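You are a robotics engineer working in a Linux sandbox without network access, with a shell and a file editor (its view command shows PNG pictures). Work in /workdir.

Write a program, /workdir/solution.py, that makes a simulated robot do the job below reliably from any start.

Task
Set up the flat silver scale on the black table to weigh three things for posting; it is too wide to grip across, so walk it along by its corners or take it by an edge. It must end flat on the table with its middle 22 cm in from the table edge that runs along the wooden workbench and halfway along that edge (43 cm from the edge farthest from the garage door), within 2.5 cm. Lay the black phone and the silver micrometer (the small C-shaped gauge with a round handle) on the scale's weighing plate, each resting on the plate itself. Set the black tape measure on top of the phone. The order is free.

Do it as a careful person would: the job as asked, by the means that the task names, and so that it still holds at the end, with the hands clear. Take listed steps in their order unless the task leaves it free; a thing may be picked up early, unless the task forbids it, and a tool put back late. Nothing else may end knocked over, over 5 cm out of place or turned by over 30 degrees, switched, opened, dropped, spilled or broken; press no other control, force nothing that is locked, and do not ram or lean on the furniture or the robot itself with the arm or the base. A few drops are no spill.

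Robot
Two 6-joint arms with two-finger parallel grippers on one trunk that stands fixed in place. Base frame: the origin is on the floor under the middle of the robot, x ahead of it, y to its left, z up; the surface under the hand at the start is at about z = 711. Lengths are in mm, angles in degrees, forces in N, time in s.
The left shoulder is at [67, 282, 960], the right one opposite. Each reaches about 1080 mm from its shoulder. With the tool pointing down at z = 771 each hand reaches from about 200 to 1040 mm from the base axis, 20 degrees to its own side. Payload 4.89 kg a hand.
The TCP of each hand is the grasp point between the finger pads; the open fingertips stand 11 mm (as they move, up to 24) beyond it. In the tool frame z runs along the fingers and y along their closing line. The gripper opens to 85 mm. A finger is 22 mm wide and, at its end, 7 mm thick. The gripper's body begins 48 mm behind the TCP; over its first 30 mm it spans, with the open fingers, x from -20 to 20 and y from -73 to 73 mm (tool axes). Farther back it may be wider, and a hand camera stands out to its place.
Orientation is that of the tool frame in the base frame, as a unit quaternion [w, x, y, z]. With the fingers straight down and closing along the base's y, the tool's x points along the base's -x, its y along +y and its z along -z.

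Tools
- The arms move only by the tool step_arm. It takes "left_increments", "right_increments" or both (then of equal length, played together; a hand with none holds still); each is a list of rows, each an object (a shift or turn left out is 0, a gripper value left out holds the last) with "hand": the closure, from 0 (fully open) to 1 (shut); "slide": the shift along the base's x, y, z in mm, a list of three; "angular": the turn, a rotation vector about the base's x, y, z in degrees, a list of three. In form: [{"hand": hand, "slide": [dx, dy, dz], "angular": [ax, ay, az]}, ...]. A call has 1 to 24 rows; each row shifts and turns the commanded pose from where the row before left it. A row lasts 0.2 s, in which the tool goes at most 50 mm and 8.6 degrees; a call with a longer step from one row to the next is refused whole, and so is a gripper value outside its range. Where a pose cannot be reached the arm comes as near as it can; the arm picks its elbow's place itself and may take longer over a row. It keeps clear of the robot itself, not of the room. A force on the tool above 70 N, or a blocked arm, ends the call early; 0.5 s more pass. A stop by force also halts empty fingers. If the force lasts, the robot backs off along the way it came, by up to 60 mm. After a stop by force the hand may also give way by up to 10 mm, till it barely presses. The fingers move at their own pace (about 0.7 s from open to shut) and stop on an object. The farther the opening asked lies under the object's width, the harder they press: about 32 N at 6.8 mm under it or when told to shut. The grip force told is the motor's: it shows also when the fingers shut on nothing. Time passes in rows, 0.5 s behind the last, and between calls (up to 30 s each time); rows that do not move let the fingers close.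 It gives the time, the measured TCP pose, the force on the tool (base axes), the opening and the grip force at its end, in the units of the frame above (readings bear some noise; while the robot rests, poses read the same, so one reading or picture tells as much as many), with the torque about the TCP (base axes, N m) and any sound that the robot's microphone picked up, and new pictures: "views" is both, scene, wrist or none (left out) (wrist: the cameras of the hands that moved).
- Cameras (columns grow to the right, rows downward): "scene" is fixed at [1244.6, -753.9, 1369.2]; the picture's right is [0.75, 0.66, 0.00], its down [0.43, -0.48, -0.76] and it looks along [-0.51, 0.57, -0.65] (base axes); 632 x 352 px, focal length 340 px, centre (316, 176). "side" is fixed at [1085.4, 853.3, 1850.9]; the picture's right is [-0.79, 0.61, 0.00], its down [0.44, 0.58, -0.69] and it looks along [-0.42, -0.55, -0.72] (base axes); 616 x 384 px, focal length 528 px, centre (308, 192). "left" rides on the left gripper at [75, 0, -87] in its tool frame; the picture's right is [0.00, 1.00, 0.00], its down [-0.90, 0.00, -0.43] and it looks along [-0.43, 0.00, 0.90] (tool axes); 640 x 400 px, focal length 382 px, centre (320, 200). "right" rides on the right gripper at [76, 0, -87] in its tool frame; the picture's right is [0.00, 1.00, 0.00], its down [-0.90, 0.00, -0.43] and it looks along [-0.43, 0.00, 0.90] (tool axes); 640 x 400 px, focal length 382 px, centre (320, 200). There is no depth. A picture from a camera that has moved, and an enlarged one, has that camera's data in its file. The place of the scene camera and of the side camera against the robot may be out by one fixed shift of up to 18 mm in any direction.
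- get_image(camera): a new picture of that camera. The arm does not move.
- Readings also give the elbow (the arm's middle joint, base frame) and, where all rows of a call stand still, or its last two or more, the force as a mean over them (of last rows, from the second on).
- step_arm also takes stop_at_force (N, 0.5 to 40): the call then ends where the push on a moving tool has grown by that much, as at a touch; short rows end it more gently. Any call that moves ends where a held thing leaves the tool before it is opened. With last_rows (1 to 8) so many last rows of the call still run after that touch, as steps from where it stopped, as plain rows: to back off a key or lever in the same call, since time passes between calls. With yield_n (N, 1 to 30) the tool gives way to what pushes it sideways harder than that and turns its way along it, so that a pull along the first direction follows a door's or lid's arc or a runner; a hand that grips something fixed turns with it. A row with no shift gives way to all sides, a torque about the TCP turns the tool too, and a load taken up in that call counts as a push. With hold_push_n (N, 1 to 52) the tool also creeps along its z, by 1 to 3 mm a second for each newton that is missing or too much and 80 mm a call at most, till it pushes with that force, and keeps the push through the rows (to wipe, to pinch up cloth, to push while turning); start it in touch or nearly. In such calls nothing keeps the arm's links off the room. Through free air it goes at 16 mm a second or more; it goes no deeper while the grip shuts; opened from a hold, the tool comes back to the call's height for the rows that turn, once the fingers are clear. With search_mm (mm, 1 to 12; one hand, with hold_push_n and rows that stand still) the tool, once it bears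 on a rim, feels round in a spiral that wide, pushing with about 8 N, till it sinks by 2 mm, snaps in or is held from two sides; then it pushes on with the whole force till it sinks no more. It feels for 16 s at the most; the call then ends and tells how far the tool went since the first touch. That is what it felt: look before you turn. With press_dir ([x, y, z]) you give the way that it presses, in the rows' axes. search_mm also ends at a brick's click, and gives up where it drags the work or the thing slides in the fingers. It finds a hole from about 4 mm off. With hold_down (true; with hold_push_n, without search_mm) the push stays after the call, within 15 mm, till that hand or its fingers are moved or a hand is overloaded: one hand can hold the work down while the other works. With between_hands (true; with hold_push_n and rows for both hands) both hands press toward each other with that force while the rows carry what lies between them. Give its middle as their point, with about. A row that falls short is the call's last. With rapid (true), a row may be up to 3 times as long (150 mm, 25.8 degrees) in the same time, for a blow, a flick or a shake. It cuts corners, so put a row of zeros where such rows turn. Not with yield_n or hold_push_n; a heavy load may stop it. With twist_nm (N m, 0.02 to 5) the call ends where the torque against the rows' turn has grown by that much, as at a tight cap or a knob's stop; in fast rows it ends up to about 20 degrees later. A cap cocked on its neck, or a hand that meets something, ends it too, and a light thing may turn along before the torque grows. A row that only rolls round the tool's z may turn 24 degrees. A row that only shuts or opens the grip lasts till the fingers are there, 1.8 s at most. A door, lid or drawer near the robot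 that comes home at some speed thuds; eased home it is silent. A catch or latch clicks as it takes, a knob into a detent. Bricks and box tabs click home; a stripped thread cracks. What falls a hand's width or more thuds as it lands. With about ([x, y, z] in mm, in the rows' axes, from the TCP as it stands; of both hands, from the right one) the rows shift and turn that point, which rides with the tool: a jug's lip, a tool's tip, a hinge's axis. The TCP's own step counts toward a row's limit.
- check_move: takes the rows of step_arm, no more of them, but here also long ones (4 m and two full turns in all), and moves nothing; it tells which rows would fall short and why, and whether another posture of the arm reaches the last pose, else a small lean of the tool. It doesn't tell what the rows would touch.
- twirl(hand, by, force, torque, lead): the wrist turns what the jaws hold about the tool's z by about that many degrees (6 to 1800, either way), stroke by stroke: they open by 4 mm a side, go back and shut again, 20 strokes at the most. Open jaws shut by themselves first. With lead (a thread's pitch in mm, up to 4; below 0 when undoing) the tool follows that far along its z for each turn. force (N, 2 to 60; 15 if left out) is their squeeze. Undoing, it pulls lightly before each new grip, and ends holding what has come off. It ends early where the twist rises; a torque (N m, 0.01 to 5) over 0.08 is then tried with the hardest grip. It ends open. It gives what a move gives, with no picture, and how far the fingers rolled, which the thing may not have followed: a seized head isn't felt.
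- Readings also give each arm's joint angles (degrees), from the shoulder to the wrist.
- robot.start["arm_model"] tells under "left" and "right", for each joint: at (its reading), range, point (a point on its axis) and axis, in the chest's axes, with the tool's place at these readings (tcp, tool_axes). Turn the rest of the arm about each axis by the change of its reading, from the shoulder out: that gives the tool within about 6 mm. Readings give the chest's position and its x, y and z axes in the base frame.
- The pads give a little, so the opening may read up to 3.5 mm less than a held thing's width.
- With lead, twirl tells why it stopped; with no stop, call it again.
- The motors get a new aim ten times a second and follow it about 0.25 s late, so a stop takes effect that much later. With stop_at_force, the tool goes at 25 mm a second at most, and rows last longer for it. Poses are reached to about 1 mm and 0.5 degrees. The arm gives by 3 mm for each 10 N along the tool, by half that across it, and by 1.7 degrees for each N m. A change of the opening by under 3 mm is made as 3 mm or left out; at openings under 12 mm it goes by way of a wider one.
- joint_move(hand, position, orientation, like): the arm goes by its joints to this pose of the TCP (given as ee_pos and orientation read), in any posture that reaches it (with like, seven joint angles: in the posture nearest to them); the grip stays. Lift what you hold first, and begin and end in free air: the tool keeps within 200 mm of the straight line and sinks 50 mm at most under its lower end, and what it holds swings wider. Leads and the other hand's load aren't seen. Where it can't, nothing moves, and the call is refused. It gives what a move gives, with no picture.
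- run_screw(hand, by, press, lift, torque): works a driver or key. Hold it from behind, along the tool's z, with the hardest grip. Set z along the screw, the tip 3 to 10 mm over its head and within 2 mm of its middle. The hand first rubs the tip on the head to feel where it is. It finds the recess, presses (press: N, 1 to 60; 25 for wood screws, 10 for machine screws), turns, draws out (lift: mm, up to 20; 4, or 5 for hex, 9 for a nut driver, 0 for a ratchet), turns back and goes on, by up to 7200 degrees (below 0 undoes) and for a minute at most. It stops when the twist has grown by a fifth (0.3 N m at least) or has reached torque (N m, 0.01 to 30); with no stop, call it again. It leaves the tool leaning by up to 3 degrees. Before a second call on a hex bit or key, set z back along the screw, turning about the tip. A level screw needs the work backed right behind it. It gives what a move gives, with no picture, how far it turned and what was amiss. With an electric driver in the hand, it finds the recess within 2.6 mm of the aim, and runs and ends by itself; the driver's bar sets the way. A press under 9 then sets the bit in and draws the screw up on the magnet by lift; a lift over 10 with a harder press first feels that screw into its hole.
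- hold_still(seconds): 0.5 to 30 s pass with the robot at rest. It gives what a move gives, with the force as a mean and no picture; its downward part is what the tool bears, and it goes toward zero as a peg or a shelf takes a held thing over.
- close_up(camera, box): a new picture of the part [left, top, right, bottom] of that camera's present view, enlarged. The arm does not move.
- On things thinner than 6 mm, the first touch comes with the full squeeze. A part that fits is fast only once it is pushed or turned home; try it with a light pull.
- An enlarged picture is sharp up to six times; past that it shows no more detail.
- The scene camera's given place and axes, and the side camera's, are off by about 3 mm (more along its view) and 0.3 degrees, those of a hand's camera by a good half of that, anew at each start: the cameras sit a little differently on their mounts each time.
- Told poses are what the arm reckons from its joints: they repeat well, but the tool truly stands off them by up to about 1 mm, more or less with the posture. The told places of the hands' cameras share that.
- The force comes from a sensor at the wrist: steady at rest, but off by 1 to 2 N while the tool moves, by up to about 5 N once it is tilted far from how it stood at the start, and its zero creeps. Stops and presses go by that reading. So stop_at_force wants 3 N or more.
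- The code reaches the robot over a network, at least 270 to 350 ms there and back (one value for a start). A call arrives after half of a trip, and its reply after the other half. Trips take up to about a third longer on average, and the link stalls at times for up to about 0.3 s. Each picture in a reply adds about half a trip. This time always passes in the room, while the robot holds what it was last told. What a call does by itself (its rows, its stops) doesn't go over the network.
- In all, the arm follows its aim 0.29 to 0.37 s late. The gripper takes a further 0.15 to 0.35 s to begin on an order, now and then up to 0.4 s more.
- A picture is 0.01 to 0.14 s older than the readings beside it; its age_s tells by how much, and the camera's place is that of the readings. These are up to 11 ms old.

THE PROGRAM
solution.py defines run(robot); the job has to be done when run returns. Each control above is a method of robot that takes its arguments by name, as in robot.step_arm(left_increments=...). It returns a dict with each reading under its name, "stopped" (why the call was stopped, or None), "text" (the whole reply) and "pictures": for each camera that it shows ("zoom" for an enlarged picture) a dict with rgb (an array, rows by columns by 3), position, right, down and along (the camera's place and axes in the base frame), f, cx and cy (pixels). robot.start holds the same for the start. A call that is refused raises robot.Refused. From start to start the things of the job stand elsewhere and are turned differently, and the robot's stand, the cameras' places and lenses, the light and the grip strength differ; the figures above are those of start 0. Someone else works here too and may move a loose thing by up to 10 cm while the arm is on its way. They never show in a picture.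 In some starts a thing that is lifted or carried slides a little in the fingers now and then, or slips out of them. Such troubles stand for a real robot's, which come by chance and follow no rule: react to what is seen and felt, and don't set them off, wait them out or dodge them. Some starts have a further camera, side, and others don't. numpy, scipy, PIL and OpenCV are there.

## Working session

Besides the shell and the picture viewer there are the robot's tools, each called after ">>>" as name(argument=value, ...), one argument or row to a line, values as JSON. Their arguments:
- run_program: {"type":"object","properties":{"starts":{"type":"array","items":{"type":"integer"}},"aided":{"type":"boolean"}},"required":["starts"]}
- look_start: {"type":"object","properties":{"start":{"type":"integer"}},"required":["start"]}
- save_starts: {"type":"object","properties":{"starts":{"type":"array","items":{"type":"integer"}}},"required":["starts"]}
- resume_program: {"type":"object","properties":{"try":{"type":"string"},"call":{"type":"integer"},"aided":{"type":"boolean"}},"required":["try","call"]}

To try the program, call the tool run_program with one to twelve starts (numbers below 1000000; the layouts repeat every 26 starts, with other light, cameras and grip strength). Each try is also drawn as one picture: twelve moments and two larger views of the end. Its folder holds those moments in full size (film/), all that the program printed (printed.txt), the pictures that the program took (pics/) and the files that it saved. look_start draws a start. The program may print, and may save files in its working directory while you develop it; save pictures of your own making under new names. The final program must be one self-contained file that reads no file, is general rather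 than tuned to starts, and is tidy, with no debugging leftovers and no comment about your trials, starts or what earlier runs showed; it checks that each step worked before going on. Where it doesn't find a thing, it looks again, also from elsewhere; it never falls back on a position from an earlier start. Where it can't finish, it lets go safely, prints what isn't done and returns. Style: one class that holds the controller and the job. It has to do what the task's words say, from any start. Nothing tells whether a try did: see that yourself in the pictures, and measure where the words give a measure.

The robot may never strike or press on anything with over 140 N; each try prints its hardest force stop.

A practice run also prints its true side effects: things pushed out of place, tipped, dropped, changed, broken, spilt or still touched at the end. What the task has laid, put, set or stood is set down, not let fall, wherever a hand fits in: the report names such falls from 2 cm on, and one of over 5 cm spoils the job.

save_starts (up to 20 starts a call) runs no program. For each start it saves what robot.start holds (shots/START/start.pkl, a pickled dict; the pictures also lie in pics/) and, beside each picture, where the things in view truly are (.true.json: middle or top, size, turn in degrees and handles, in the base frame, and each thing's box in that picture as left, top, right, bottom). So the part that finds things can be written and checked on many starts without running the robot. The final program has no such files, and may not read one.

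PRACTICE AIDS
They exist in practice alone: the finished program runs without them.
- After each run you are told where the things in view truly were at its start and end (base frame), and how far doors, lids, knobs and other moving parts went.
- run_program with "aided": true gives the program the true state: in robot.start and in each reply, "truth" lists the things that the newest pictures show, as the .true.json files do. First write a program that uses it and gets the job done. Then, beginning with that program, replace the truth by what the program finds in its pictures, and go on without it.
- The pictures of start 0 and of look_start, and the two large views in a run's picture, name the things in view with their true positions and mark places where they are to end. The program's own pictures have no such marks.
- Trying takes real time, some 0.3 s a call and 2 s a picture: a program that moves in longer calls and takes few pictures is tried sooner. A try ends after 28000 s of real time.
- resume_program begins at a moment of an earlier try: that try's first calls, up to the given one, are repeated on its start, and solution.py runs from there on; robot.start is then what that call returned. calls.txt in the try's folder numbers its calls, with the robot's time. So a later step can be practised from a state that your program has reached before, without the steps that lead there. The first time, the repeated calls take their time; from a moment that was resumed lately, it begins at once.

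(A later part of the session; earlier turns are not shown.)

>>> run_program(
  starts=[208,209,210,211,212,213,214,215,216,217,218,219],
)

```text
start 208: the program ran to its end; ended at 494 s after 250 calls; force stops 0; side effects: none; picture: runs/035_start208/film.png
truly, at the start (base frame, mm): parts scale middle [790.0, 198.0, 720.0], turned 90.0 degrees; black card table top [666.0, -66.0, 711.0], turned 90.0 degrees; mobile phone middle [673.0, -37.0, 716.0], turned 13.0 degrees; parts scale pan top [772.0, 198.0, 729.0], turned 90.0 degrees; micrometer middle [336.0, 311.0, 718.0], turned 109.0 degrees; tape measure middle [522.0, -50.0, 728.0], turned -158.0 degrees; phone volume key middle [654.0, -81.0, 717.0], slid to -0.0 (shut 0.0, open 1.0); phone power key middle [703.0, -70.0, 717.0], slid to -0.0 (shut 0.0, open 1.0); loom connector middle [878.0, -320.0, 802.0], turned to -1.1 degrees (shut -15.0, open 60.0); sway bar middle [819.0, -490.0, 757.0], turned 99.0 degrees; test supply middle [563.0, 540.0, 763.0], turned 90.0 degrees; caliper slider middle [953.0, -146.0, 719.0], slid to 55.0 (shut 0.0, open 150.0); micrometer thimble middle [367.0, 274.0, 720.0], turned to 1441.2 degrees (shut 0.0, open 18000.0); yellow square head middle [388.0, -190.0, 721.0], slid to -0.0 (shut -20.0, open 301.0); loom tail middle [923.0, -372.0, 800.0], turned to 0.0 degrees (shut -50.0, open 50.0); dial caliper middle [971.0, -154.0, 714.0], turned 10.0 degrees
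truly, at the end (base frame, mm): parts scale middle [670.0, 145.0, 720.0], turned 91.0 degrees; black card table top [666.0, -66.0, 711.0], turned 90.0 degrees; mobile phone middle [654.0, 110.0, 734.0], turned 2.0 degrees; parts scale pan top [652.0, 144.0, 729.0], turned 91.0 degrees; micrometer middle [666.0, 189.0, 736.0], turned 1.0 degrees; tape measure middle [656.0, 110.0, 756.0], turned -162.0 degrees; short bush bracket middle [377.0, -419.0, 780.0], turned to 0.0 degrees (shut 0.0, open 45.0); test supply plug middle [417.0, 670.0, 811.0], turned 90.0 degrees; test supply middle [563.0, 540.0, 763.0], turned 90.0 degrees; blue bleed nipple cap middle [627.0, -470.0, 788.0], turned 99.0 degrees; test supply cord middle [447.0, 643.0, 731.0]; far sway bar arm middle [284.0, -543.0, 753.0], turned to -0.1 degrees (shut 0.0, open 25.0); test supply power key middle [645.0, 576.0, 738.0], slid to -0.0 (shut 0.0, open 2.0); yellow square head middle [388.0, -190.0, 721.0], slid to -0.0 (shut -20.0, open 301.0); square lock nut middle [379.0, -178.0, 724.0], turned to 180.0 degrees (shut 0.0, open 180.0)
truly, parts that move: phone volume key slides from 0 (shut) to 1 (open) mm: -0 at the start, -0 to -0 on the way, -0 at the end; phone power key slides from 0 (shut) to 1 (open) mm: -0 at the start, -0 to -0 on the way, -0 at the end; loom connector turns from -15 (shut) to 60 (open) degrees: -1.1 at the start, -1.1 to -1.1 on the way, -1.1 at the end; caliper slider slides from 0 (shut) to 150 (open) mm: 55 at the start, 55 to 55 on the way, 55 at the end; micrometer thimble turns from 0 (shut) to 18000 (open) degrees: 1441.2 at the start, 1423 to 1441.4 on the way, 1423.8 at the end; yellow square head slides from -20 (shut) to 301 (open) mm: -0 at the start,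 -0 to -0 on the way, -0 at the end; loom tail turns from -50 (shut) to 50 (open) degrees: 0 at the start, 0 to 0 on the way, 0 at the end; short bush bracket turns from 0 (shut) to 45 (open) degrees: 0 at the start, 0 to 0 on the way, 0 at the end
Setback: the left hand fell short
Setback: the left hand fell short
Setback: stopped in row 5 (right hand): the held thing left the tool; the commanded pose is now the measured one
Done.

start 209: the program ran to its end; ended at 617 s after 330 calls; force stops 0; side effects: none; picture: runs/035_start209/film.png
truly, at the start (base frame, mm): parts scale middle [887.0, 31.0, 720.0], turned 90.0 degrees; black card table top [616.0, -66.0, 711.0], turned 90.0 degrees; mobile phone middle [675.0, -46.0, 716.0], turned -14.0 degrees; parts scale pan top [869.0, 31.0, 729.0], turned 90.0 degrees; micrometer middle [267.0, 224.0, 718.0], turned -143.0 degrees; tape measure middle [468.0, -24.0, 728.0], turned -66.0 degrees; phone volume key middle [638.0, -77.0, 717.0], slid to -0.0 (shut 0.0, open 1.0); phone power key middle [687.0, -89.0, 717.0], slid to -0.0 (shut 0.0, open 1.0); test supply middle [513.0, 540.0, 763.0], turned 90.0 degrees; test supply power key middle [595.0, 576.0, 738.0], slid to -0.0 (shut 0.0, open 2.0); yellow square head middle [338.0, -190.0, 721.0], slid to -0.0 (shut -20.0, open 301.0); red test probe middle [750.0, 497.0, 722.0], turned -90.0 degrees; combination square middle [331.0, -40.0, 717.0], turned 76.0 degrees; sway bar middle [768.0, -490.0, 757.0], turned 99.0 degrees; loom connector middle [828.0, -320.0, 802.0], turned to -1.1 degrees (shut -15.0, open 60.0); two-core probe lead middle [682.0, 657.0, 714.0]
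truly, at the end (base frame, mm): parts scale middle [620.0, 142.0, 720.0], turned 88.0 degrees; black card table top [616.0, -66.0, 711.0], turned 90.0 degrees; mobile phone middle [604.0, 110.0, 734.0], turned -2.0 degrees; parts scale pan top [602.0, 143.0, 729.0], turned 88.0 degrees; micrometer middle [609.0, 201.0, 736.0], turned -15.0 degrees; tape measure middle [603.0, 112.0, 756.0], turned 40.0 degrees; test supply plug middle [367.0, 670.0, 811.0], turned 90.0 degrees; short bush bracket middle [327.0, -419.0, 780.0], turned to 0.0 degrees (shut 0.0, open 45.0); test supply middle [513.0, 540.0, 763.0], turned 90.0 degrees; blue bleed nipple cap middle [577.0, -470.0, 788.0], turned 99.0 degrees; test supply cord middle [397.0, 643.0, 731.0]; test supply power key middle [595.0, 576.0, 738.0], slid to -0.0 (shut 0.0, open 2.0); far sway bar arm middle [234.0, -544.0, 753.0], turned to -0.1 degrees (shut 0.0, open 25.0); yellow square head middle [338.0, -190.0, 721.0], slid to -0.0 (shut -20.0, open 301.0); sway bar middle [768.0, -490.0, 757.0], turned 99.0 degrees; square lock nut middle [329.0, -179.0, 724.0], turned to 180.0 degrees (shut 0.0, open 180.0)
truly, parts that move: phone volume key slides from 0 (shut) to 1 (open) mm: -0 at the start, -0 to -0 on the way, -0 at the end; phone power key slides from 0 (shut) to 1 (open) mm: -0 at the start, -0 to -0 on the way, -0 at the end; test supply power key slides from 0 (shut) to 2 (open) mm: -0 at the start, -0 to -0 on the way, -0 at the end; yellow square head slides from -20 (shut) to 301 (open) mm: -0 at the start, -0 to -0 on the way, -0 at the end; loom connector turns from -15 (shut) to 60 (open) degrees: -1.1 at the start, -1.1 to -1.1 on the way, -1.1 at the end; short bush bracket turns from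 0 (shut) to 45 (open) degrees: 0 at the start, 0 to 0 on the way, 0 at the end; far sway bar arm turns from 0 (shut) to 25 (open) degrees: -0.1 at the start, -0.1 to -0.1 on the way, -0.1 at the end; micrometer thimble turns from 0 (shut) to 18000 (open) degrees: 1441.2 at the start, 1430.9 to 1456 on the way, 1455.7 at the end
Setback: stopped in row 5 (right hand): the held thing left the tool; the commanded pose is now the measured one
Setback: stopped in row 5 (right hand): the held thing left the tool; the commanded pose is now the measured one
Setback: stopped in row 8 (right hand): the held thing left the tool; the commanded pose is now the measured one
Done.

start 210: the program ran to its end; ended at 411 s after 231 calls; force stops 0; side effects: none; picture: runs/035_start210/film.png
truly, at the start (base frame, mm): parts scale middle [1030.0, 85.0, 720.0], turned 90.0 degrees; black card table top [716.0, -66.0, 711.0], turned 90.0 degrees; mobile phone middle [718.0, -52.0, 716.0], turned -179.0 degrees; parts scale pan top [1012.0, 85.0, 729.0], turned 90.0 degrees; micrometer middle [488.0, 326.0, 718.0], turned 117.0 degrees; tape measure middle [580.0, -80.0, 728.0], turned -86.0 degrees; test supply middle [613.0, 540.0, 763.0], turned 90.0 degrees; micrometer spindle middle [502.0, 336.0, 718.0], slid to 2.0 (shut 0.0, open 25.0); micrometer thimble middle [524.0, 293.0, 720.0], turned to 1441.5 degrees (shut 0.0, open 18000.0); micrometer ratchet middle [537.0, 268.0, 721.0], turned to -0.0 degrees (shut 0.0, open 360.0); tape hook middle [557.0, -96.0, 725.0], slid to -0.0 (shut 0.0, open 210.0); tape lock slide middle [552.0, -78.0, 725.0], slid to 0.0 (shut 0.0, open 6.0); sway bar middle [868.0, -490.0, 757.0], turned 99.0 degrees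; yellow square head middle [438.0, -190.0, 721.0], slid to -0.0 (shut -20.0, open 301.0); square lock nut middle [429.0, -179.0, 724.0], turned to 180.0 degrees (shut 0.0, open 180.0); short bush bracket middle [427.0, -419.0, 780.0], turned to 0.0 degrees (shut 0.0, open 45.0)
truly, at the end (base frame, mm): parts scale middle [720.0, 144.0, 720.0], turned 90.0 degrees; black card table top [716.0, -66.0, 711.0], turned 90.0 degrees; mobile phone middle [701.0, 111.0, 734.0], turned 179.0 degrees; parts scale pan top [702.0, 144.0, 729.0], turned 90.0 degrees; micrometer middle [716.0, 189.0, 736.0], turned -1.0 degrees; tape measure middle [701.0, 110.0, 756.0], turned -84.0 degrees; short bush bracket middle [427.0, -419.0, 780.0], turned to 0.0 degrees (shut 0.0, open 45.0); test supply plug middle [467.0, 670.0, 811.0], turned 90.0 degrees; far sway bar arm middle [334.0, -544.0, 753.0], turned to -0.1 degrees (shut 0.0, open 25.0); test supply middle [613.0, 540.0, 763.0], turned 90.0 degrees; blue bleed nipple cap middle [677.0, -470.0, 788.0], turned 99.0 degrees; yellow square head middle [438.0, -190.0, 721.0], slid to -0.0 (shut -20.0, open 301.0); square lock nut middle [429.0, -179.0, 724.0], turned to 180.0 degrees (shut 0.0, open 180.0)
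truly, parts that move: micrometer spindle slides from 0 (shut) to 25 (open) mm: 2 at the start, 2 to 2 on the way, 2 at the end; micrometer thimble turns from 0 (shut) to 18000 (open) degrees: 1441.5 at the start, 1441.3 to 1441.5 on the way, 1441.4 at the end; micrometer ratchet turns from 0 (shut) to 360 (open) degrees: -0 at the start, -0 to -0 on the way, -0 at the end; tape hook slides from 0 (shut) to 210 (open) mm: -0 at the start, -0 to -0 on the way, -0 at the end; tape lock slide slides from 0 (shut) to 6 (open) mm: 0 at the start, 0 to 0 on the way, 0 at the end; yellow square head slides from -20 (shut) to 301 (open) mm: -0 at the start, -0 to -0 on the way, -0 at the end; square lock nut turns from 0 (shut) to 180 (open) degrees: 180 at the start, 180 to 180 on the way, 180 at the end; short bush bracket turns from 0 (shut) to 45 (open) degrees: 0 at the start, 0 to 0 on the way, 0 at the end
Setback: the phone is not where it was
Done.

start 211: the program ran to its end; ended at 437 s after 232 calls; force stops 0; side effects: none; picture: runs/035_start211/film.png
truly, at the start (base frame, mm): parts scale middle [1020.0, 52.0, 720.0], turned 90.0 degrees; black card table top [666.0, -66.0, 711.0], turned 90.0 degrees; mobile phone middle [747.0, -131.0, 716.0], turned 22.0 degrees; parts scale pan top [1002.0, 52.0, 729.0], turned 90.0 degrees; micrometer middle [288.0, 222.0, 718.0], turned 97.0 degrees; tape measure middle [549.0, -134.0, 728.0], turned -161.0 degrees; tape lock slide middle [543.0, -107.0, 725.0], slid to 0.0 (shut 0.0, open 6.0); phone volume key middle [735.0, -178.0, 717.0], slid to -0.0 (shut 0.0, open 1.0); sway bar middle [818.0, -490.0, 757.0], turned 99.0 degrees; loom connector middle [878.0, -320.0, 802.0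], turned to -1.1 degrees (shut -15.0, open 60.0); blue bleed nipple cap middle [627.0, -470.0, 788.0], turned 99.0 degrees; yellow square head middle [388.0, -190.0, 721.0], slid to -0.0 (shut -20.0, open 301.0); micrometer thimble middle [311.0, 179.0, 720.0], turned to 1441.2 degrees (shut 0.0, open 18000.0); short bush bracket middle [377.0, -419.0, 780.0], turned to 0.0 degrees (shut 0.0, open 45.0); test supply middle [563.0, 540.0, 763.0], turned 90.0 degrees; loom tail middle [923.0, -373.0, 800.0], turned to 0.0 degrees (shut -50.0, open 50.0)
truly, at the end (base frame, mm): parts scale middle [671.0, 141.0, 720.0], turned 88.0 degrees; black card table top [666.0, -66.0, 711.0], turned 90.0 degrees; mobile phone middle [655.0, 107.0, 734.0], turned -2.0 degrees; parts scale pan top [653.0, 141.0, 729.0], turned 88.0 degrees; micrometer middle [671.0, 184.0, 736.0], turned -3.0 degrees; tape measure middle [659.0, 105.0, 756.0], turned -161.0 degrees; short bush bracket middle [377.0, -419.0, 780.0], turned to 0.0 degrees (shut 0.0, open 45.0); test supply plug middle [417.0, 670.0, 811.0], turned 90.0 degrees; test supply middle [563.0, 540.0, 763.0], turned 90.0 degrees; blue bleed nipple cap middle [627.0, -470.0, 788.0], turned 99.0 degrees; test supply cord middle [447.0, 643.0, 731.0]; far sway bar arm middle [284.0, -544.0, 753.0], turned to -0.1 degrees (shut 0.0, open 25.0); test supply power key middle [645.0, 576.0, 738.0], slid to -0.0 (shut 0.0, open 2.0); yellow square head middle [388.0, -190.0, 721.0], slid to -0.0 (shut -20.0, open 301.0); square lock nut middle [379.0, -179.0, 724.0], turned to 180.0 degrees (shut 0.0, open 180.0)
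truly, parts that move: tape lock slide slides from 0 (shut) to 6 (open) mm: 0 at the start, 0 to 0 on the way, 0 at the end; phone volume key slides from 0 (shut) to 1 (open) mm: -0 at the start, -0 to -0 on the way, -0 at the end; loom connector turns from -15 (shut) to 60 (open) degrees: -1.1 at the start, -1.1 to -1.1 on the way, -1.1 at the end; yellow square head slides from -20 (shut) to 301 (open) mm: -0 at the start, -0 to -0 on the way, -0 at the end; micrometer thimble turns from 0 (shut) to 18000 (open) degrees: 1441.2 at the start, 1412.6 to 1441.2 on the way, 1412.7 at the end; short bush bracket turns from 0 (shut) to 45 (open) degrees: 0 at the start, 0 to 0 on the way, 0 at the end; loom tail turns from -50 (shut) to 50 (open) degrees: 0 at the start, 0 to 0 on the way, 0 at the end; far sway bar arm turns from 0 (shut) to 25 (open) degrees: -0.1 at the start, -0.1 to -0.1 on the way, -0.1 at the end
Setback: stopped in row 5 (left hand): the held thing left the tool; the commanded pose is now the measured one
Setback: stopped in row 6 (left hand): the held thing left the tool; the commanded pose is now the measured one
Done.

start 212: the program ran to its end; ended at 386 s after 192 calls; force stops 0; side effects: none; picture: runs/035_start212/film.png
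truly, at the start (base frame, mm): parts scale middle [826.0, 144.0, 720.0], turned 90.0 degrees; black card table top [666.0, -16.0, 711.0], turned 90.0 degrees; mobile phone middle [733.0, -25.0, 716.0], turned -170.0 degrees; parts scale pan top [808.0, 144.0, 729.0], turned 90.0 degrees; micrometer middle [668.0, 345.0, 718.0], turned -5.0 degrees; tape measure middle [524.0, -80.0, 728.0], turned -163.0 degrees; tape hook middle [503.0, -61.0, 725.0], slid to -0.0 (shut 0.0, open 210.0); micrometer ratchet middle [593.0, 335.0, 721.0], turned to 0.0 degrees (shut 0.0, open 360.0); micrometer thimble middle [621.0, 332.0, 720.0], turned to 1441.2 degrees (shut 0.0, open 18000.0); yellow square head middle [388.0, -140.0, 721.0], slid to -0.0 (shut -20.0, open 301.0); short bush bracket middle [377.0, -369.0, 780.0], turned to 0.0 degrees (shut 0.0, open 45.0); micrometer spindle middle [669.0, 328.0, 718.0], slid to 2.0 (shut 0.0, open 25.0); test supply middle [563.0, 590.0, 763.0], turned 90.0 degrees; sway bar middle [818.0, -440.0, 757.0], turned 99.0 degrees; combination square middle [381.0, 10.0, 717.0], turned 76.0 degrees; phone power key middle [705.0, 10.0, 717.0], slid to -0.0 (shut 0.0, open 1.0)
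truly, at the end (base frame, mm): parts scale middle [668.0, 197.0, 720.0], turned 89.0 degrees; black card table top [666.0, -16.0, 711.0], turned 90.0 degrees; mobile phone middle [649.0, 165.0, 734.0], turned 178.0 degrees; parts scale pan top [650.0, 197.0, 729.0], turned 89.0 degrees; micrometer middle [664.0, 242.0, 736.0], turned -1.0 degrees; tape measure middle [642.0, 164.0, 756.0], turned -160.0 degrees; short bush bracket middle [377.0, -369.0, 780.0], turned to 0.0 degrees (shut 0.0, open 45.0); test supply plug middle [417.0, 720.0, 811.0], turned 90.0 degrees; test supply middle [563.0, 590.0, 763.0], turned 90.0 degrees; blue bleed nipple cap middle [627.0, -420.0, 788.0], turned 99.0 degrees; far sway bar arm middle [284.0, -494.0, 753.0], turned to -0.1 degrees (shut 0.0, open 25.0); yellow square head middle [388.0, -140.0, 721.0], slid to -0.0 (shut -20.0, open 301.0); square lock nut middle [379.0, -129.0, 724.0], turned to 180.0 degrees (shut 0.0, open 180.0)
truly, parts that move: tape hook slides from 0 (shut) to 210 (open) mm: -0 at the start, -0 to -0 on the way, -0 at the end; micrometer ratchet turns from 0 (shut) to 360 (open) degrees: 0 at the start, 0 to 0 on the way, 0 at the end; micrometer thimble turns from 0 (shut) to 18000 (open) degrees: 1441.2 at the start, 1441.2 to 1441.3 on the way, 1441.3 at the end; yellow square head slides from -20 (shut) to 301 (open) mm: -0 at the start, -0 to -0 on the way, -0 at the end; short bush bracket turns from 0 (shut) to 45 (open) degrees: 0 at the start, 0 to 0 on the way, 0 at the end; micrometer spindle slides from 0 (shut) to 25 (open) mm: 2 at the start, 2 to 2 on the way, 2 at the end; phone power key slides from 0 (shut) to 1 (open) mm: -0 at the start, -0 to -0 on the way, -0 at the end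; far sway bar arm turns from 0 (shut) to 25 (open) degrees: -0.1 at the start, -0.1 to -0.1 on the way, -0.1 at the end
Setback: the scale is not where it was
Done.

start 213: the program ran to its end; ended at 341 s after 180 calls; force stops 0; side effects: none; picture: runs/035_start213/film.png
truly, at the start (base frame, mm): parts scale middle [884.0, 204.0, 720.0], turned 90.0 degrees; black card table top [666.0, -66.0, 711.0], turned 90.0 degrees; mobile phone middle [704.0, -78.0, 716.0], turned -40.0 degrees; parts scale pan top [866.0, 204.0, 729.0], turned 90.0 degrees; micrometer middle [370.0, 327.0, 718.0], turned 7.0 degrees; tape measure middle [550.0, -62.0, 728.0], turned 169.0 degrees; test supply middle [563.0, 540.0, 763.0], turned 90.0 degrees; phone power key middle [696.0, -122.0, 717.0], slid to -0.0 (shut 0.0, open 1.0); phone volume key middle [657.0, -90.0, 717.0], slid to -0.0 (shut 0.0, open 1.0); loom connector middle [878.0, -320.0, 802.0], turned to -1.1 degrees (shut -15.0, open 60.0); sway bar middle [818.0, -490.0, 757.0], turned 99.0 degrees; test supply power key middle [645.0, 576.0, 738.0], slid to -0.0 (shut 0.0, open 2.0); tape lock slide middle [559.0, -35.0, 725.0], slid to 0.0 (shut 0.0, open 6.0); red test probe middle [800.0, 497.0, 722.0], turned -90.0 degrees; loom tail middle [923.0, -373.0, 800.0], turned to 0.0 degrees (shut -50.0, open 50.0); micrometer thimble middle [327.0, 304.0, 720.0], turned to 1441.2 degrees (shut 0.0, open 18000.0)
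truly, at the end (base frame, mm): parts scale middle [667.0, 148.0, 720.0], turned 91.0 degrees; black card table top [666.0, -66.0, 711.0], turned 90.0 degrees; mobile phone middle [649.0, 115.0, 734.0], turned 1.0 degrees; parts scale pan top [649.0, 148.0, 729.0], turned 91.0 degrees; micrometer middle [663.0, 192.0, 736.0], turned 1.0 degrees; tape measure middle [648.0, 116.0, 756.0], turned 168.0 degrees; short bush bracket middle [377.0, -419.0, 780.0], turned to 0.0 degrees (shut 0.0, open 45.0); test supply plug middle [417.0, 670.0, 811.0], turned 90.0 degrees; test supply middle [563.0, 540.0, 763.0], turned 90.0 degrees; blue bleed nipple cap middle [627.0, -470.0, 788.0], turned 99.0 degrees; test supply cord middle [447.0, 643.0, 731.0]; far sway bar arm middle [284.0, -544.0, 753.0], turned to -0.1 degrees (shut 0.0, open 25.0); test supply power key middle [645.0, 576.0, 738.0], slid to -0.0 (shut 0.0, open 2.0); yellow square head middle [388.0, -190.0, 721.0], slid to -0.0 (shut -20.0, open 301.0); square lock nut middle [379.0, -179.0, 724.0], turned to 180.0 degrees (shut 0.0, open 180.0)
truly, parts that move: phone power key slides from 0 (shut) to 1 (open) mm: -0 at the start, -0 to -0 on the way, -0 at the end; phone volume key slides from 0 (shut) to 1 (open) mm: -0 at the start, -0 to -0 on the way, -0 at the end; loom connector turns from -15 (shut) to 60 (open) degrees: -1.1 at the start, -1.1 to -1.1 on the way, -1.1 at the end; test supply power key slides from 0 (shut) to 2 (open) mm: -0 at the start, -0 to -0 on the way, -0 at the end; tape lock slide slides from 0 (shut) to 6 (open) mm: 0 at the start, 0 to 0 on the way, 0 at the end; loom tail turns from -50 (shut) to 50 (open) degrees: 0 at the start, 0 to 0 on the way, 0 at the end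; micrometer thimble turns from 0 (shut) to 18000 (open) degrees: 1441.2 at the start, 1441.2 to 1441.3 on the way, 1441.3 at the end; short bush bracket turns from 0 (shut) to 45 (open) degrees: 0 at the start, 0 to 0 on the way, 0 at the end
Setback: the phone is not where it was
Done.

start 214: the program ran to its end; ended at 383 s after 196 calls; force stops 0; side effects: none; picture: runs/035_start214/film.png
truly, at the start (base frame, mm): parts scale middle [889.0, 172.0, 720.0], turned 90.0 degrees; black card table top [666.0, -66.0, 711.0], turned 90.0 degrees; mobile phone middle [736.0, -50.0, 716.0], turned -10.0 degrees; parts scale pan top [871.0, 172.0, 729.0], turned 90.0 degrees; micrometer middle [390.0, 238.0, 718.0], turned -90.0 degrees; tape measure middle [530.0, -148.0, 728.0], turned 139.0 degrees; tape lock slide middle [551.0, -129.0, 725.0], slid to 0.0 (shut 0.0, open 6.0); phone volume key middle [702.0, -84.0, 717.0], slid to -0.0 (shut 0.0, open 1.0); phone power key middle [751.0, -92.0, 717.0], slid to -0.0 (shut 0.0, open 1.0); sway bar middle [819.0, -490.0, 757.0], turned 99.0 degrees; loom connector middle [878.0, -320.0, 802.0], turned to -1.1 degrees (shut -15.0, open 60.0); yellow square head middle [388.0, -190.0, 721.0], slid to -0.0 (shut -20.0, open 301.0); test supply middle [563.0, 540.0, 763.0], turned 90.0 degrees; combination square middle [381.0, -40.0, 717.0], turned 76.0 degrees; micrometer thimble middle [373.0, 283.0, 720.0], turned to 1441.2 degrees (shut 0.0, open 18000.0); loom tail middle [923.0, -372.0, 800.0], turned to 0.0 degrees (shut -50.0, open 50.0)
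truly, at the end (base frame, mm): parts scale middle [669.0, 148.0, 720.0], turned 90.0 degrees; black card table top [666.0, -66.0, 711.0], turned 90.0 degrees; mobile phone middle [650.0, 119.0, 734.0], turned 0.0 degrees; parts scale pan top [651.0, 148.0, 729.0], turned 90.0 degrees; micrometer middle [666.0, 194.0, 736.0], turned 0.0 degrees; tape measure middle [650.0, 126.0, 756.0], turned 138.0 degrees; short bush bracket middle [377.0, -419.0, 780.0], turned to 0.0 degrees (shut 0.0, open 45.0); test supply plug middle [417.0, 670.0, 811.0], turned 90.0 degrees; test supply middle [563.0, 540.0, 763.0], turned 90.0 degrees; blue bleed nipple cap middle [627.0, -470.0, 788.0], turned 99.0 degrees; far sway bar arm middle [284.0, -543.0, 753.0], turned to -0.1 degrees (shut 0.0, open 25.0); yellow square head middle [388.0, -190.0, 721.0], slid to -0.0 (shut -20.0, open 301.0); square lock nut middle [379.0, -178.0, 724.0], turned to 180.0 degrees (shut 0.0, open 180.0)
truly, parts that move: tape lock slide slides from 0 (shut) to 6 (open) mm: 0 at the start, 0 to 0 on the way, 0 at the end; phone volume key slides from 0 (shut) to 1 (open) mm: -0 at the start, -0 to -0 on the way, -0 at the end; phone power key slides from 0 (shut) to 1 (open) mm: -0 at the start, -0 to -0 on the way, -0 at the end; loom connector turns from -15 (shut) to 60 (open) degrees: -1.1 at the start, -1.1 to -1.1 on the way, -1.1 at the end; yellow square head slides from -20 (shut) to 301 (open) mm: -0 at the start, -0 to -0 on the way, -0 at the end; micrometer thimble turns from 0 (shut) to 18000 (open) degrees: 1441.2 at the start, 1441.2 to 1441.3 on the way, 1441.3 at the end; loom tail turns from -50 (shut) to 50 (open) degrees: 0 at the start, 0 to 0 on the way, 0 at the end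; short bush bracket turns from 0 (shut) to 45 (open) degrees: 0 at the start, 0 to 0 on the way, 0 at the end
Setback: stopped in row 5 (right hand): the held thing left the tool; the commanded pose is now the measured one
Done.

start 215: the program ran to its end; ended at 441 s after 244 calls; force stops 0; side effects: none; picture: runs/035_start215/film.png
truly, at the start (base frame, mm): parts scale middle [936.0, 54.0, 720.0], turned 90.0 degrees; black card table top [716.0, -16.0, 711.0], turned 90.0 degrees; mobile phone middle [711.0, -35.0, 716.0], turned 104.0 degrees; parts scale pan top [918.0, 54.0, 729.0], turned 90.0 degrees; micrometer middle [322.0, 283.0, 718.0], turned 149.0 degrees; tape measure middle [597.0, -77.0, 728.0], turned 111.0 degrees; tape lock slide middle [624.0, -70.0, 725.0], slid to 0.0 (shut 0.0, open 6.0); short bush bracket middle [427.0, -369.0, 780.0], turned to 0.0 degrees (shut 0.0, open 45.0); yellow square head middle [438.0, -140.0, 721.0], slid to -0.0 (shut -20.0, open 301.0); tape hook middle [614.0, -55.0, 725.0], slid to -0.0 (shut 0.0, open 210.0); square lock nut middle [429.0, -129.0, 724.0], turned to 180.0 degrees (shut 0.0, open 180.0); micrometer thimble middle [370.0, 274.0, 720.0], turned to 1442.6 degrees (shut 0.0, open 18000.0); micrometer spindle middle [329.0, 299.0, 718.0], slid to 2.0 (shut 0.0, open 25.0); sway bar middle [868.0, -440.0, 757.0], turned 99.0 degrees; test supply middle [613.0, 590.0, 763.0], turned 90.0 degrees; combination square middle [431.0, 10.0, 717.0], turned 76.0 degrees
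truly, at the end (base frame, mm): parts scale middle [716.0, 185.0, 720.0], turned 88.0 degrees; black card table top [716.0, -16.0, 711.0], turned 90.0 degrees; mobile phone middle [697.0, 154.0, 734.0], turned 179.0 degrees; parts scale pan top [698.0, 186.0, 729.0], turned 88.0 degrees; micrometer middle [684.0, 231.0, 736.0], turned 179.0 degrees; tape measure middle [693.0, 155.0, 756.0], turned 109.0 degrees; short bush bracket middle [427.0, -369.0, 780.0], turned to 0.0 degrees (shut 0.0, open 45.0); test supply plug middle [467.0, 720.0, 811.0], turned 90.0 degrees; far sway bar arm middle [334.0, -494.0, 753.0], turned to -0.1 degrees (shut 0.0, open 25.0); test supply middle [613.0, 590.0, 763.0], turned 90.0 degrees; blue bleed nipple cap middle [677.0, -420.0, 788.0], turned 99.0 degrees; yellow square head middle [438.0, -140.0, 721.0], slid to -0.0 (shut -20.0, open 301.0); square lock nut middle [429.0, -129.0, 724.0], turned to 180.0 degrees (shut 0.0, open 180.0)
truly, parts that move: tape lock slide slides from 0 (shut) to 6 (open) mm: 0 at the start, 0 to 0 on the way, 0 at the end; short bush bracket turns from 0 (shut) to 45 (open) degrees: 0 at the start, 0 to 0 on the way, 0 at the end; yellow square head slides from -20 (shut) to 301 (open) mm: -0 at the start, -0 to -0 on the way, -0 at the end; tape hook slides from 0 (shut) to 210 (open) mm: -0 at the start, -0 to -0 on the way, -0 at the end; square lock nut turns from 0 (shut) to 180 (open) degrees: 180 at the start, 180 to 180 on the way, 180 at the end; micrometer thimble turns from 0 (shut) to 18000 (open) degrees: 1442.6 at the start, 1430.9 to 1442.7 on the way, 1430.9 at the end; micrometer spindle slides from 0 (shut) to 25 (open) mm: 2 at the start, 2 to 2 on the way, 2 at the end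; far sway bar arm turns from 0 (shut) to 25 (open) degrees: -0.1 at the start, -0.1 to -0.1 on the way, -0.1 at the end
Setback: stopped in row 5 (right hand): the held thing left the tool; the commanded pose is now the measured one
Done.

start 216: the program ran to its end; ended at 442 s after 225 calls; force stops 0; side effects: none; picture: runs/035_start216/film.png
truly, at the start (base frame, mm): parts scale middle [816.0, 219.0, 720.0], turned 90.0 degrees; black card table top [716.0, -66.0, 711.0], turned 90.0 degrees; mobile phone middle [713.0, -64.0, 716.0], turned 9.0 degrees; parts scale pan top [798.0, 219.0, 729.0], turned 90.0 degrees; micrometer middle [449.0, 219.0, 718.0], turned 93.0 degrees; tape measure middle [556.0, -144.0, 728.0], turned 115.0 degrees; test supply middle [613.0, 540.0, 763.0], turned 90.0 degrees; test supply power key middle [695.0, 576.0, 738.0], slid to -0.0 (shut 0.0, open 2.0); tape hook middle [572.0, -121.0, 725.0], slid to -0.0 (shut 0.0, open 210.0); test supply plug middle [467.0, 670.0, 811.0], turned 90.0 degrees; yellow square head middle [438.0, -190.0, 721.0], slid to 0.0 (shut -20.0, open 301.0); red test probe middle [850.0, 497.0, 722.0], turned -90.0 degrees; combination square middle [431.0, -40.0, 717.0], turned 76.0 degrees; phone volume key middle [692.0, -107.0, 717.0], slid to -0.0 (shut 0.0, open 1.0); two-core probe lead middle [782.0, 657.0, 714.0]; short bush bracket middle [427.0, -419.0, 780.0], turned to 0.0 degrees (shut 0.0, open 45.0)
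truly, at the end (base frame, mm): parts scale middle [717.0, 150.0, 720.0], turned 84.0 degrees; black card table top [716.0, -66.0, 711.0], turned 90.0 degrees; mobile phone middle [696.0, 119.0, 734.0], turned -6.0 degrees; parts scale pan top [699.0, 152.0, 729.0], turned 84.0 degrees; micrometer middle [688.0, 195.0, 736.0], turned 173.0 degrees; tape measure middle [697.0, 120.0, 756.0], turned 115.0 degrees; short bush bracket middle [427.0, -419.0, 780.0], turned to 0.0 degrees (shut 0.0, open 45.0); test supply plug middle [467.0, 670.0, 811.0], turned 90.0 degrees; far sway bar arm middle [334.0, -544.0, 753.0], turned to -0.1 degrees (shut 0.0, open 25.0); test supply middle [613.0, 540.0, 763.0], turned 90.0 degrees; blue bleed nipple cap middle [677.0, -470.0, 788.0], turned 99.0 degrees; yellow square head middle [438.0, -190.0, 721.0], slid to 0.0 (shut -20.0, open 301.0); square lock nut middle [429.0, -179.0, 724.0], turned to 180.0 degrees (shut 0.0, open 180.0); test supply power key middle [695.0, 576.0, 738.0], slid to -0.0 (shut 0.0, open 2.0)
truly, parts that move: test supply power key slides from 0 (shut) to 2 (open) mm: -0 at the start, -0 to -0 on the way, -0 at the end; tape hook slides from 0 (shut) to 210 (open) mm: -0 at the start, -0 to -0 on the way, -0 at the end; yellow square head slides from -20 (shut) to 301 (open) mm: 0 at the start, 0 to 0 on the way, 0 at the end; phone volume key slides from 0 (shut) to 1 (open) mm: -0 at the start, -0 to -0 on the way, -0 at the end; short bush bracket turns from 0 (shut) to 45 (open) degrees: 0 at the start, 0 to 0 on the way, 0 at the end; far sway bar arm turns from 0 (shut) to 25 (open) degrees: -0.1 at the start, -0.1 to -0.1 on the way, -0.1 at the end; micrometer thimble turns from 0 (shut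) to 18000 (open) degrees: 1438.1 at the start, 1438 to 1438.1 on the way, 1438 at the end; parts scale tare button slides from 0 (shut) to 2 (open) mm: -0 at the start, -0 to -0 on the way, -0 at the end
Setback: something lies where the finger has to go
Done.

start 217: the program ran to its end; ended at 462 s after 247 calls; force stops 0; side effects: none; picture: runs/035_start217/film.png
truly, at the start (base frame, mm): parts scale middle [1008.0, 261.0, 720.0], turned 90.0 degrees; black card table top [666.0, -66.0, 711.0], turned 90.0 degrees; mobile phone middle [709.0, -37.0, 716.0], turned -2.0 degrees; parts scale pan top [990.0, 261.0, 729.0], turned 90.0 degrees; micrometer middle [495.0, 261.0, 718.0], turned 118.0 degrees; tape measure middle [557.0, -91.0, 728.0], turned 165.0 degrees; test supply middle [563.0, 540.0, 763.0], turned 90.0 degrees; tape hook middle [549.0, -64.0, 725.0], slid to -0.0 (shut 0.0, open 210.0); tape lock slide middle [567.0, -65.0, 725.0], slid to 0.0 (shut 0.0, open 6.0); micrometer spindle middle [509.0, 272.0, 718.0], slid to 2.0 (shut 0.0, open 25.0); phone volume key middle [679.0, -75.0, 717.0], slid to -0.0 (shut 0.0, open 1.0); micrometer thimble middle [531.0, 229.0, 720.0], turned to 1441.2 degrees (shut 0.0, open 18000.0); test supply plug middle [417.0, 670.0, 811.0], turned 90.0 degrees; micrometer ratchet middle [544.0, 204.0, 721.0], turned to 0.0 degrees (shut 0.0, open 360.0); phone power key middle [729.0, -77.0, 717.0], slid to -0.0 (shut 0.0, open 1.0); combination square middle [381.0, -40.0, 717.0], turned 76.0 degrees
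truly, at the end (base frame, mm): parts scale middle [670.0, 144.0, 720.0], turned 91.0 degrees; black card table top [666.0, -66.0, 711.0], turned 90.0 degrees; mobile phone middle [652.0, 113.0, 734.0], turned 1.0 degrees; parts scale pan top [652.0, 144.0, 729.0], turned 91.0 degrees; micrometer middle [665.0, 192.0, 736.0], turned 1.0 degrees; tape measure middle [652.0, 119.0, 756.0], turned 166.0 degrees; short bush bracket middle [377.0, -419.0, 780.0], turned to 0.0 degrees (shut 0.0, open 45.0); test supply plug middle [417.0, 670.0, 811.0], turned 90.0 degrees; test supply middle [563.0, 540.0, 763.0], turned 90.0 degrees; blue bleed nipple cap middle [627.0, -470.0, 788.0], turned 99.0 degrees; far sway bar arm middle [284.0, -544.0, 753.0], turned to -0.1 degrees (shut 0.0, open 25.0); yellow square head middle [388.0, -190.0, 721.0], slid to -0.0 (shut -20.0, open 301.0); square lock nut middle [379.0, -179.0, 724.0], turned to 180.0 degrees (shut 0.0, open 180.0)
truly, parts that move: tape hook slides from 0 (shut) to 210 (open) mm: -0 at the start, -0 to -0 on the way, -0 at the end; tape lock slide slides from 0 (shut) to 6 (open) mm: 0 at the start, 0 to 0 on the way, 0 at the end; micrometer spindle slides from 0 (shut) to 25 (open) mm: 2 at the start, 2 to 2 on the way, 2 at the end; phone volume key slides from 0 (shut) to 1 (open) mm: -0 at the start, -0 to -0 on the way, -0 at the end; micrometer thimble turns from 0 (shut) to 18000 (open) degrees: 1441.2 at the start, 1440.9 to 1442.3 on the way, 1442.3 at the end; micrometer ratchet turns from 0 (shut) to 360 (open) degrees: 0 at the start, 0 to 0 on the way, 0 at the end; phone power key slides from 0 (shut) to 1 (open) mm: -0 at the start, -0 to -0 on the way, -0 at the end; short bush bracket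 turns from 0 (shut) to 45 (open) degrees: 0 at the start, 0 to 0 on the way, 0 at the end
Done.

start 218: the program ran to its end; ended at 360 s after 183 calls; force stops 0; side effects: none; picture: runs/035_start218/film.png
truly, at the start (base frame, mm): parts scale middle [898.0, 229.0, 720.0], turned 90.0 degrees; black card table top [666.0, -66.0, 711.0], turned 90.0 degrees; mobile phone middle [731.0, -66.0, 716.0], turned 97.0 degrees; parts scale pan top [880.0, 229.0, 729.0], turned 90.0 degrees; micrometer middle [404.0, 226.0, 718.0], turned -3.0 degrees; tape measure middle [601.0, -109.0, 728.0], turned -154.0 degrees; tape lock slide middle [592.0, -83.0, 725.0], slid to 0.0 (shut 0.0, open 6.0); tape hook middle [577.0, -94.0, 725.0], slid to -0.0 (shut 0.0, open 210.0); test supply middle [563.0, 540.0, 763.0], turned 90.0 degrees; test supply power key middle [645.0, 576.0, 738.0], slid to -0.0 (shut 0.0, open 2.0); red test probe middle [800.0, 497.0, 722.0], turned -90.0 degrees; loom connector middle [878.0, -320.0, 802.0], turned to -1.1 degrees (shut -15.0, open 60.0); sway bar middle [818.0, -490.0, 757.0], turned 99.0 degrees; yellow square head middle [388.0, -190.0, 721.0], slid to -0.0 (shut -20.0, open 301.0); test supply plug middle [417.0, 670.0, 811.0], turned 90.0 degrees; two-core probe lead middle [732.0, 657.0, 714.0]
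truly, at the end (base frame, mm): parts scale middle [670.0, 146.0, 720.0], turned 91.0 degrees; black card table top [666.0, -66.0, 711.0], turned 90.0 degrees; mobile phone middle [652.0, 113.0, 734.0], turned -178.0 degrees; parts scale pan top [652.0, 145.0, 729.0], turned 91.0 degrees; micrometer middle [665.0, 191.0, 736.0], turned 1.0 degrees; tape measure middle [650.0, 116.0, 756.0], turned -156.0 degrees; short bush bracket middle [377.0, -419.0, 780.0], turned to 0.0 degrees (shut 0.0, open 45.0); test supply plug middle [417.0, 670.0, 811.0], turned 90.0 degrees; test supply middle [563.0, 540.0, 763.0], turned 90.0 degrees; blue bleed nipple cap middle [627.0, -470.0, 788.0], turned 99.0 degrees; test supply cord middle [447.0, 643.0, 731.0]; far sway bar arm middle [284.0, -544.0, 753.0], turned to -0.1 degrees (shut 0.0, open 25.0); test supply power key middle [645.0, 576.0, 738.0], slid to -0.0 (shut 0.0, open 2.0); yellow square head middle [388.0, -190.0, 721.0], slid to -0.0 (shut -20.0, open 301.0); square lock nut middle [379.0, -179.0, 724.0], turned to 180.0 degrees (shut 0.0, open 180.0)
truly, parts that move: tape lock slide slides from 0 (shut) to 6 (open) mm: 0 at the start, 0 to 0 on the way, 0 at the end; tape hook slides from 0 (shut) to 210 (open) mm: -0 at the start, -0 to -0 on the way, -0 at the end; test supply power key slides from 0 (shut) to 2 (open) mm: -0 at the start, -0 to -0 on the way, -0 at the end; loom connector turns from -15 (shut) to 60 (open) degrees: -1.1 at the start, -1.1 to -1.1 on the way, -1.1 at the end; yellow square head slides from -20 (shut) to 301 (open) mm: -0 at the start, -0 to -0 on the way, -0 at the end; short bush bracket turns from 0 (shut) to 45 (open) degrees: 0 at the start, 0 to 0 on the way,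 0 at the end; far sway bar arm turns from 0 (shut) to 25 (open) degrees: -0.1 at the start, -0.1 to -0.1 on the way, -0.1 at the end; micrometer thimble turns from 0 (shut) to 18000 (open) degrees: 1441.2 at the start, 1441.2 to 1441.3 on the way, 1441.3 at the end
Setback: the phone is not where it was
Done.

start 219: the program ran to its end; ended at 382 s after 212 calls; force stops 0; side effects: none; picture: runs/035_start219/film.png
truly, at the start (base frame, mm): parts scale middle [970.0, 201.0, 720.0], turned 90.0 degrees; black card table top [616.0, -66.0, 711.0], turned 90.0 degrees; mobile phone middle [651.0, -87.0, 716.0], turned 56.0 degrees; parts scale pan top [952.0, 201.0, 729.0], turned 90.0 degrees; micrometer middle [464.0, 195.0, 718.0], turned 80.0 degrees; tape measure middle [481.0, -120.0, 728.0], turned 90.0 degrees; tape lock slide middle [509.0, -124.0, 725.0], slid to 0.0 (shut 0.0, open 6.0); micrometer spindle middle [482.0, 195.0, 718.0], slid to 2.0 (shut 0.0, open 25.0); tape hook middle [505.0, -105.0, 725.0], slid to -0.0 (shut 0.0, open 210.0); phone volume key middle [668.0, -132.0, 717.0], slid to -0.0 (shut 0.0, open 1.0); micrometer thimble middle [474.0, 147.0, 720.0], turned to 1441.2 degrees (shut 0.0, open 18000.0); sway bar middle [768.0, -490.0, 757.0], turned 99.0 degrees; blue bleed nipple cap middle [577.0, -470.0, 788.0], turned 99.0 degrees; loom connector middle [828.0, -320.0, 802.0], turned to -1.1 degrees (shut -15.0, open 60.0); yellow square head middle [338.0, -190.0, 721.0], slid to -0.0 (shut -20.0, open 301.0); test supply middle [513.0, 540.0, 763.0], turned 90.0 degrees
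truly, at the end (base frame, mm): parts scale middle [621.0, 150.0, 720.0], turned 91.0 degrees; black card table top [616.0, -66.0, 711.0], turned 90.0 degrees; mobile phone middle [607.0, 116.0, 734.0], turned -179.0 degrees; parts scale pan top [603.0, 149.0, 729.0], turned 91.0 degrees; micrometer middle [619.0, 194.0, 736.0], turned 1.0 degrees; tape measure middle [611.0, 117.0, 756.0], turned 92.0 degrees; test supply plug middle [367.0, 670.0, 811.0], turned 90.0 degrees; short bush bracket middle [327.0, -419.0, 780.0], turned to 0.0 degrees (shut 0.0, open 45.0); test supply middle [513.0, 540.0, 763.0], turned 90.0 degrees; blue bleed nipple cap middle [577.0, -470.0, 788.0], turned 99.0 degrees; test supply power key middle [595.0, 576.0, 738.0], slid to -0.0 (shut 0.0, open 2.0); far sway bar arm middle [234.0, -544.0, 753.0], turned to -0.1 degrees (shut 0.0, open 25.0); yellow square head middle [338.0, -190.0, 721.0], slid to -0.0 (shut -20.0, open 301.0); sway bar middle [768.0, -490.0, 757.0], turned 99.0 degrees; square lock nut middle [329.0, -179.0, 724.0], turned to 180.0 degrees (shut 0.0, open 180.0)
truly, parts that move: tape lock slide slides from 0 (shut) to 6 (open) mm: 0 at the start, 0 to 0 on the way, 0 at the end; micrometer spindle slides from 0 (shut) to 25 (open) mm: 2 at the start, 2 to 2 on the way, 2 at the end; tape hook slides from 0 (shut) to 210 (open) mm: -0 at the start, -0 to -0 on the way, -0 at the end; phone volume key slides from 0 (shut) to 1 (open) mm: -0 at the start, -0 to -0 on the way, -0 at the end; micrometer thimble turns from 0 (shut) to 18000 (open) degrees: 1441.2 at the start, 1441.2 to 1441.6 on the way, 1441.5 at the end; loom connector turns from -15 (shut) to 60 (open) degrees: -1.1 at the start, -1.1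 to -1.1 on the way, -1.1 at the end; yellow square head slides from -20 (shut) to 301 (open) mm: -0 at the start, -0 to -0 on the way, -0 at the end; short bush bracket turns from 0 (shut) to 45 (open) degrees: 0 at the start, 0 to 0 on the way, 0 at the end
Done.
```

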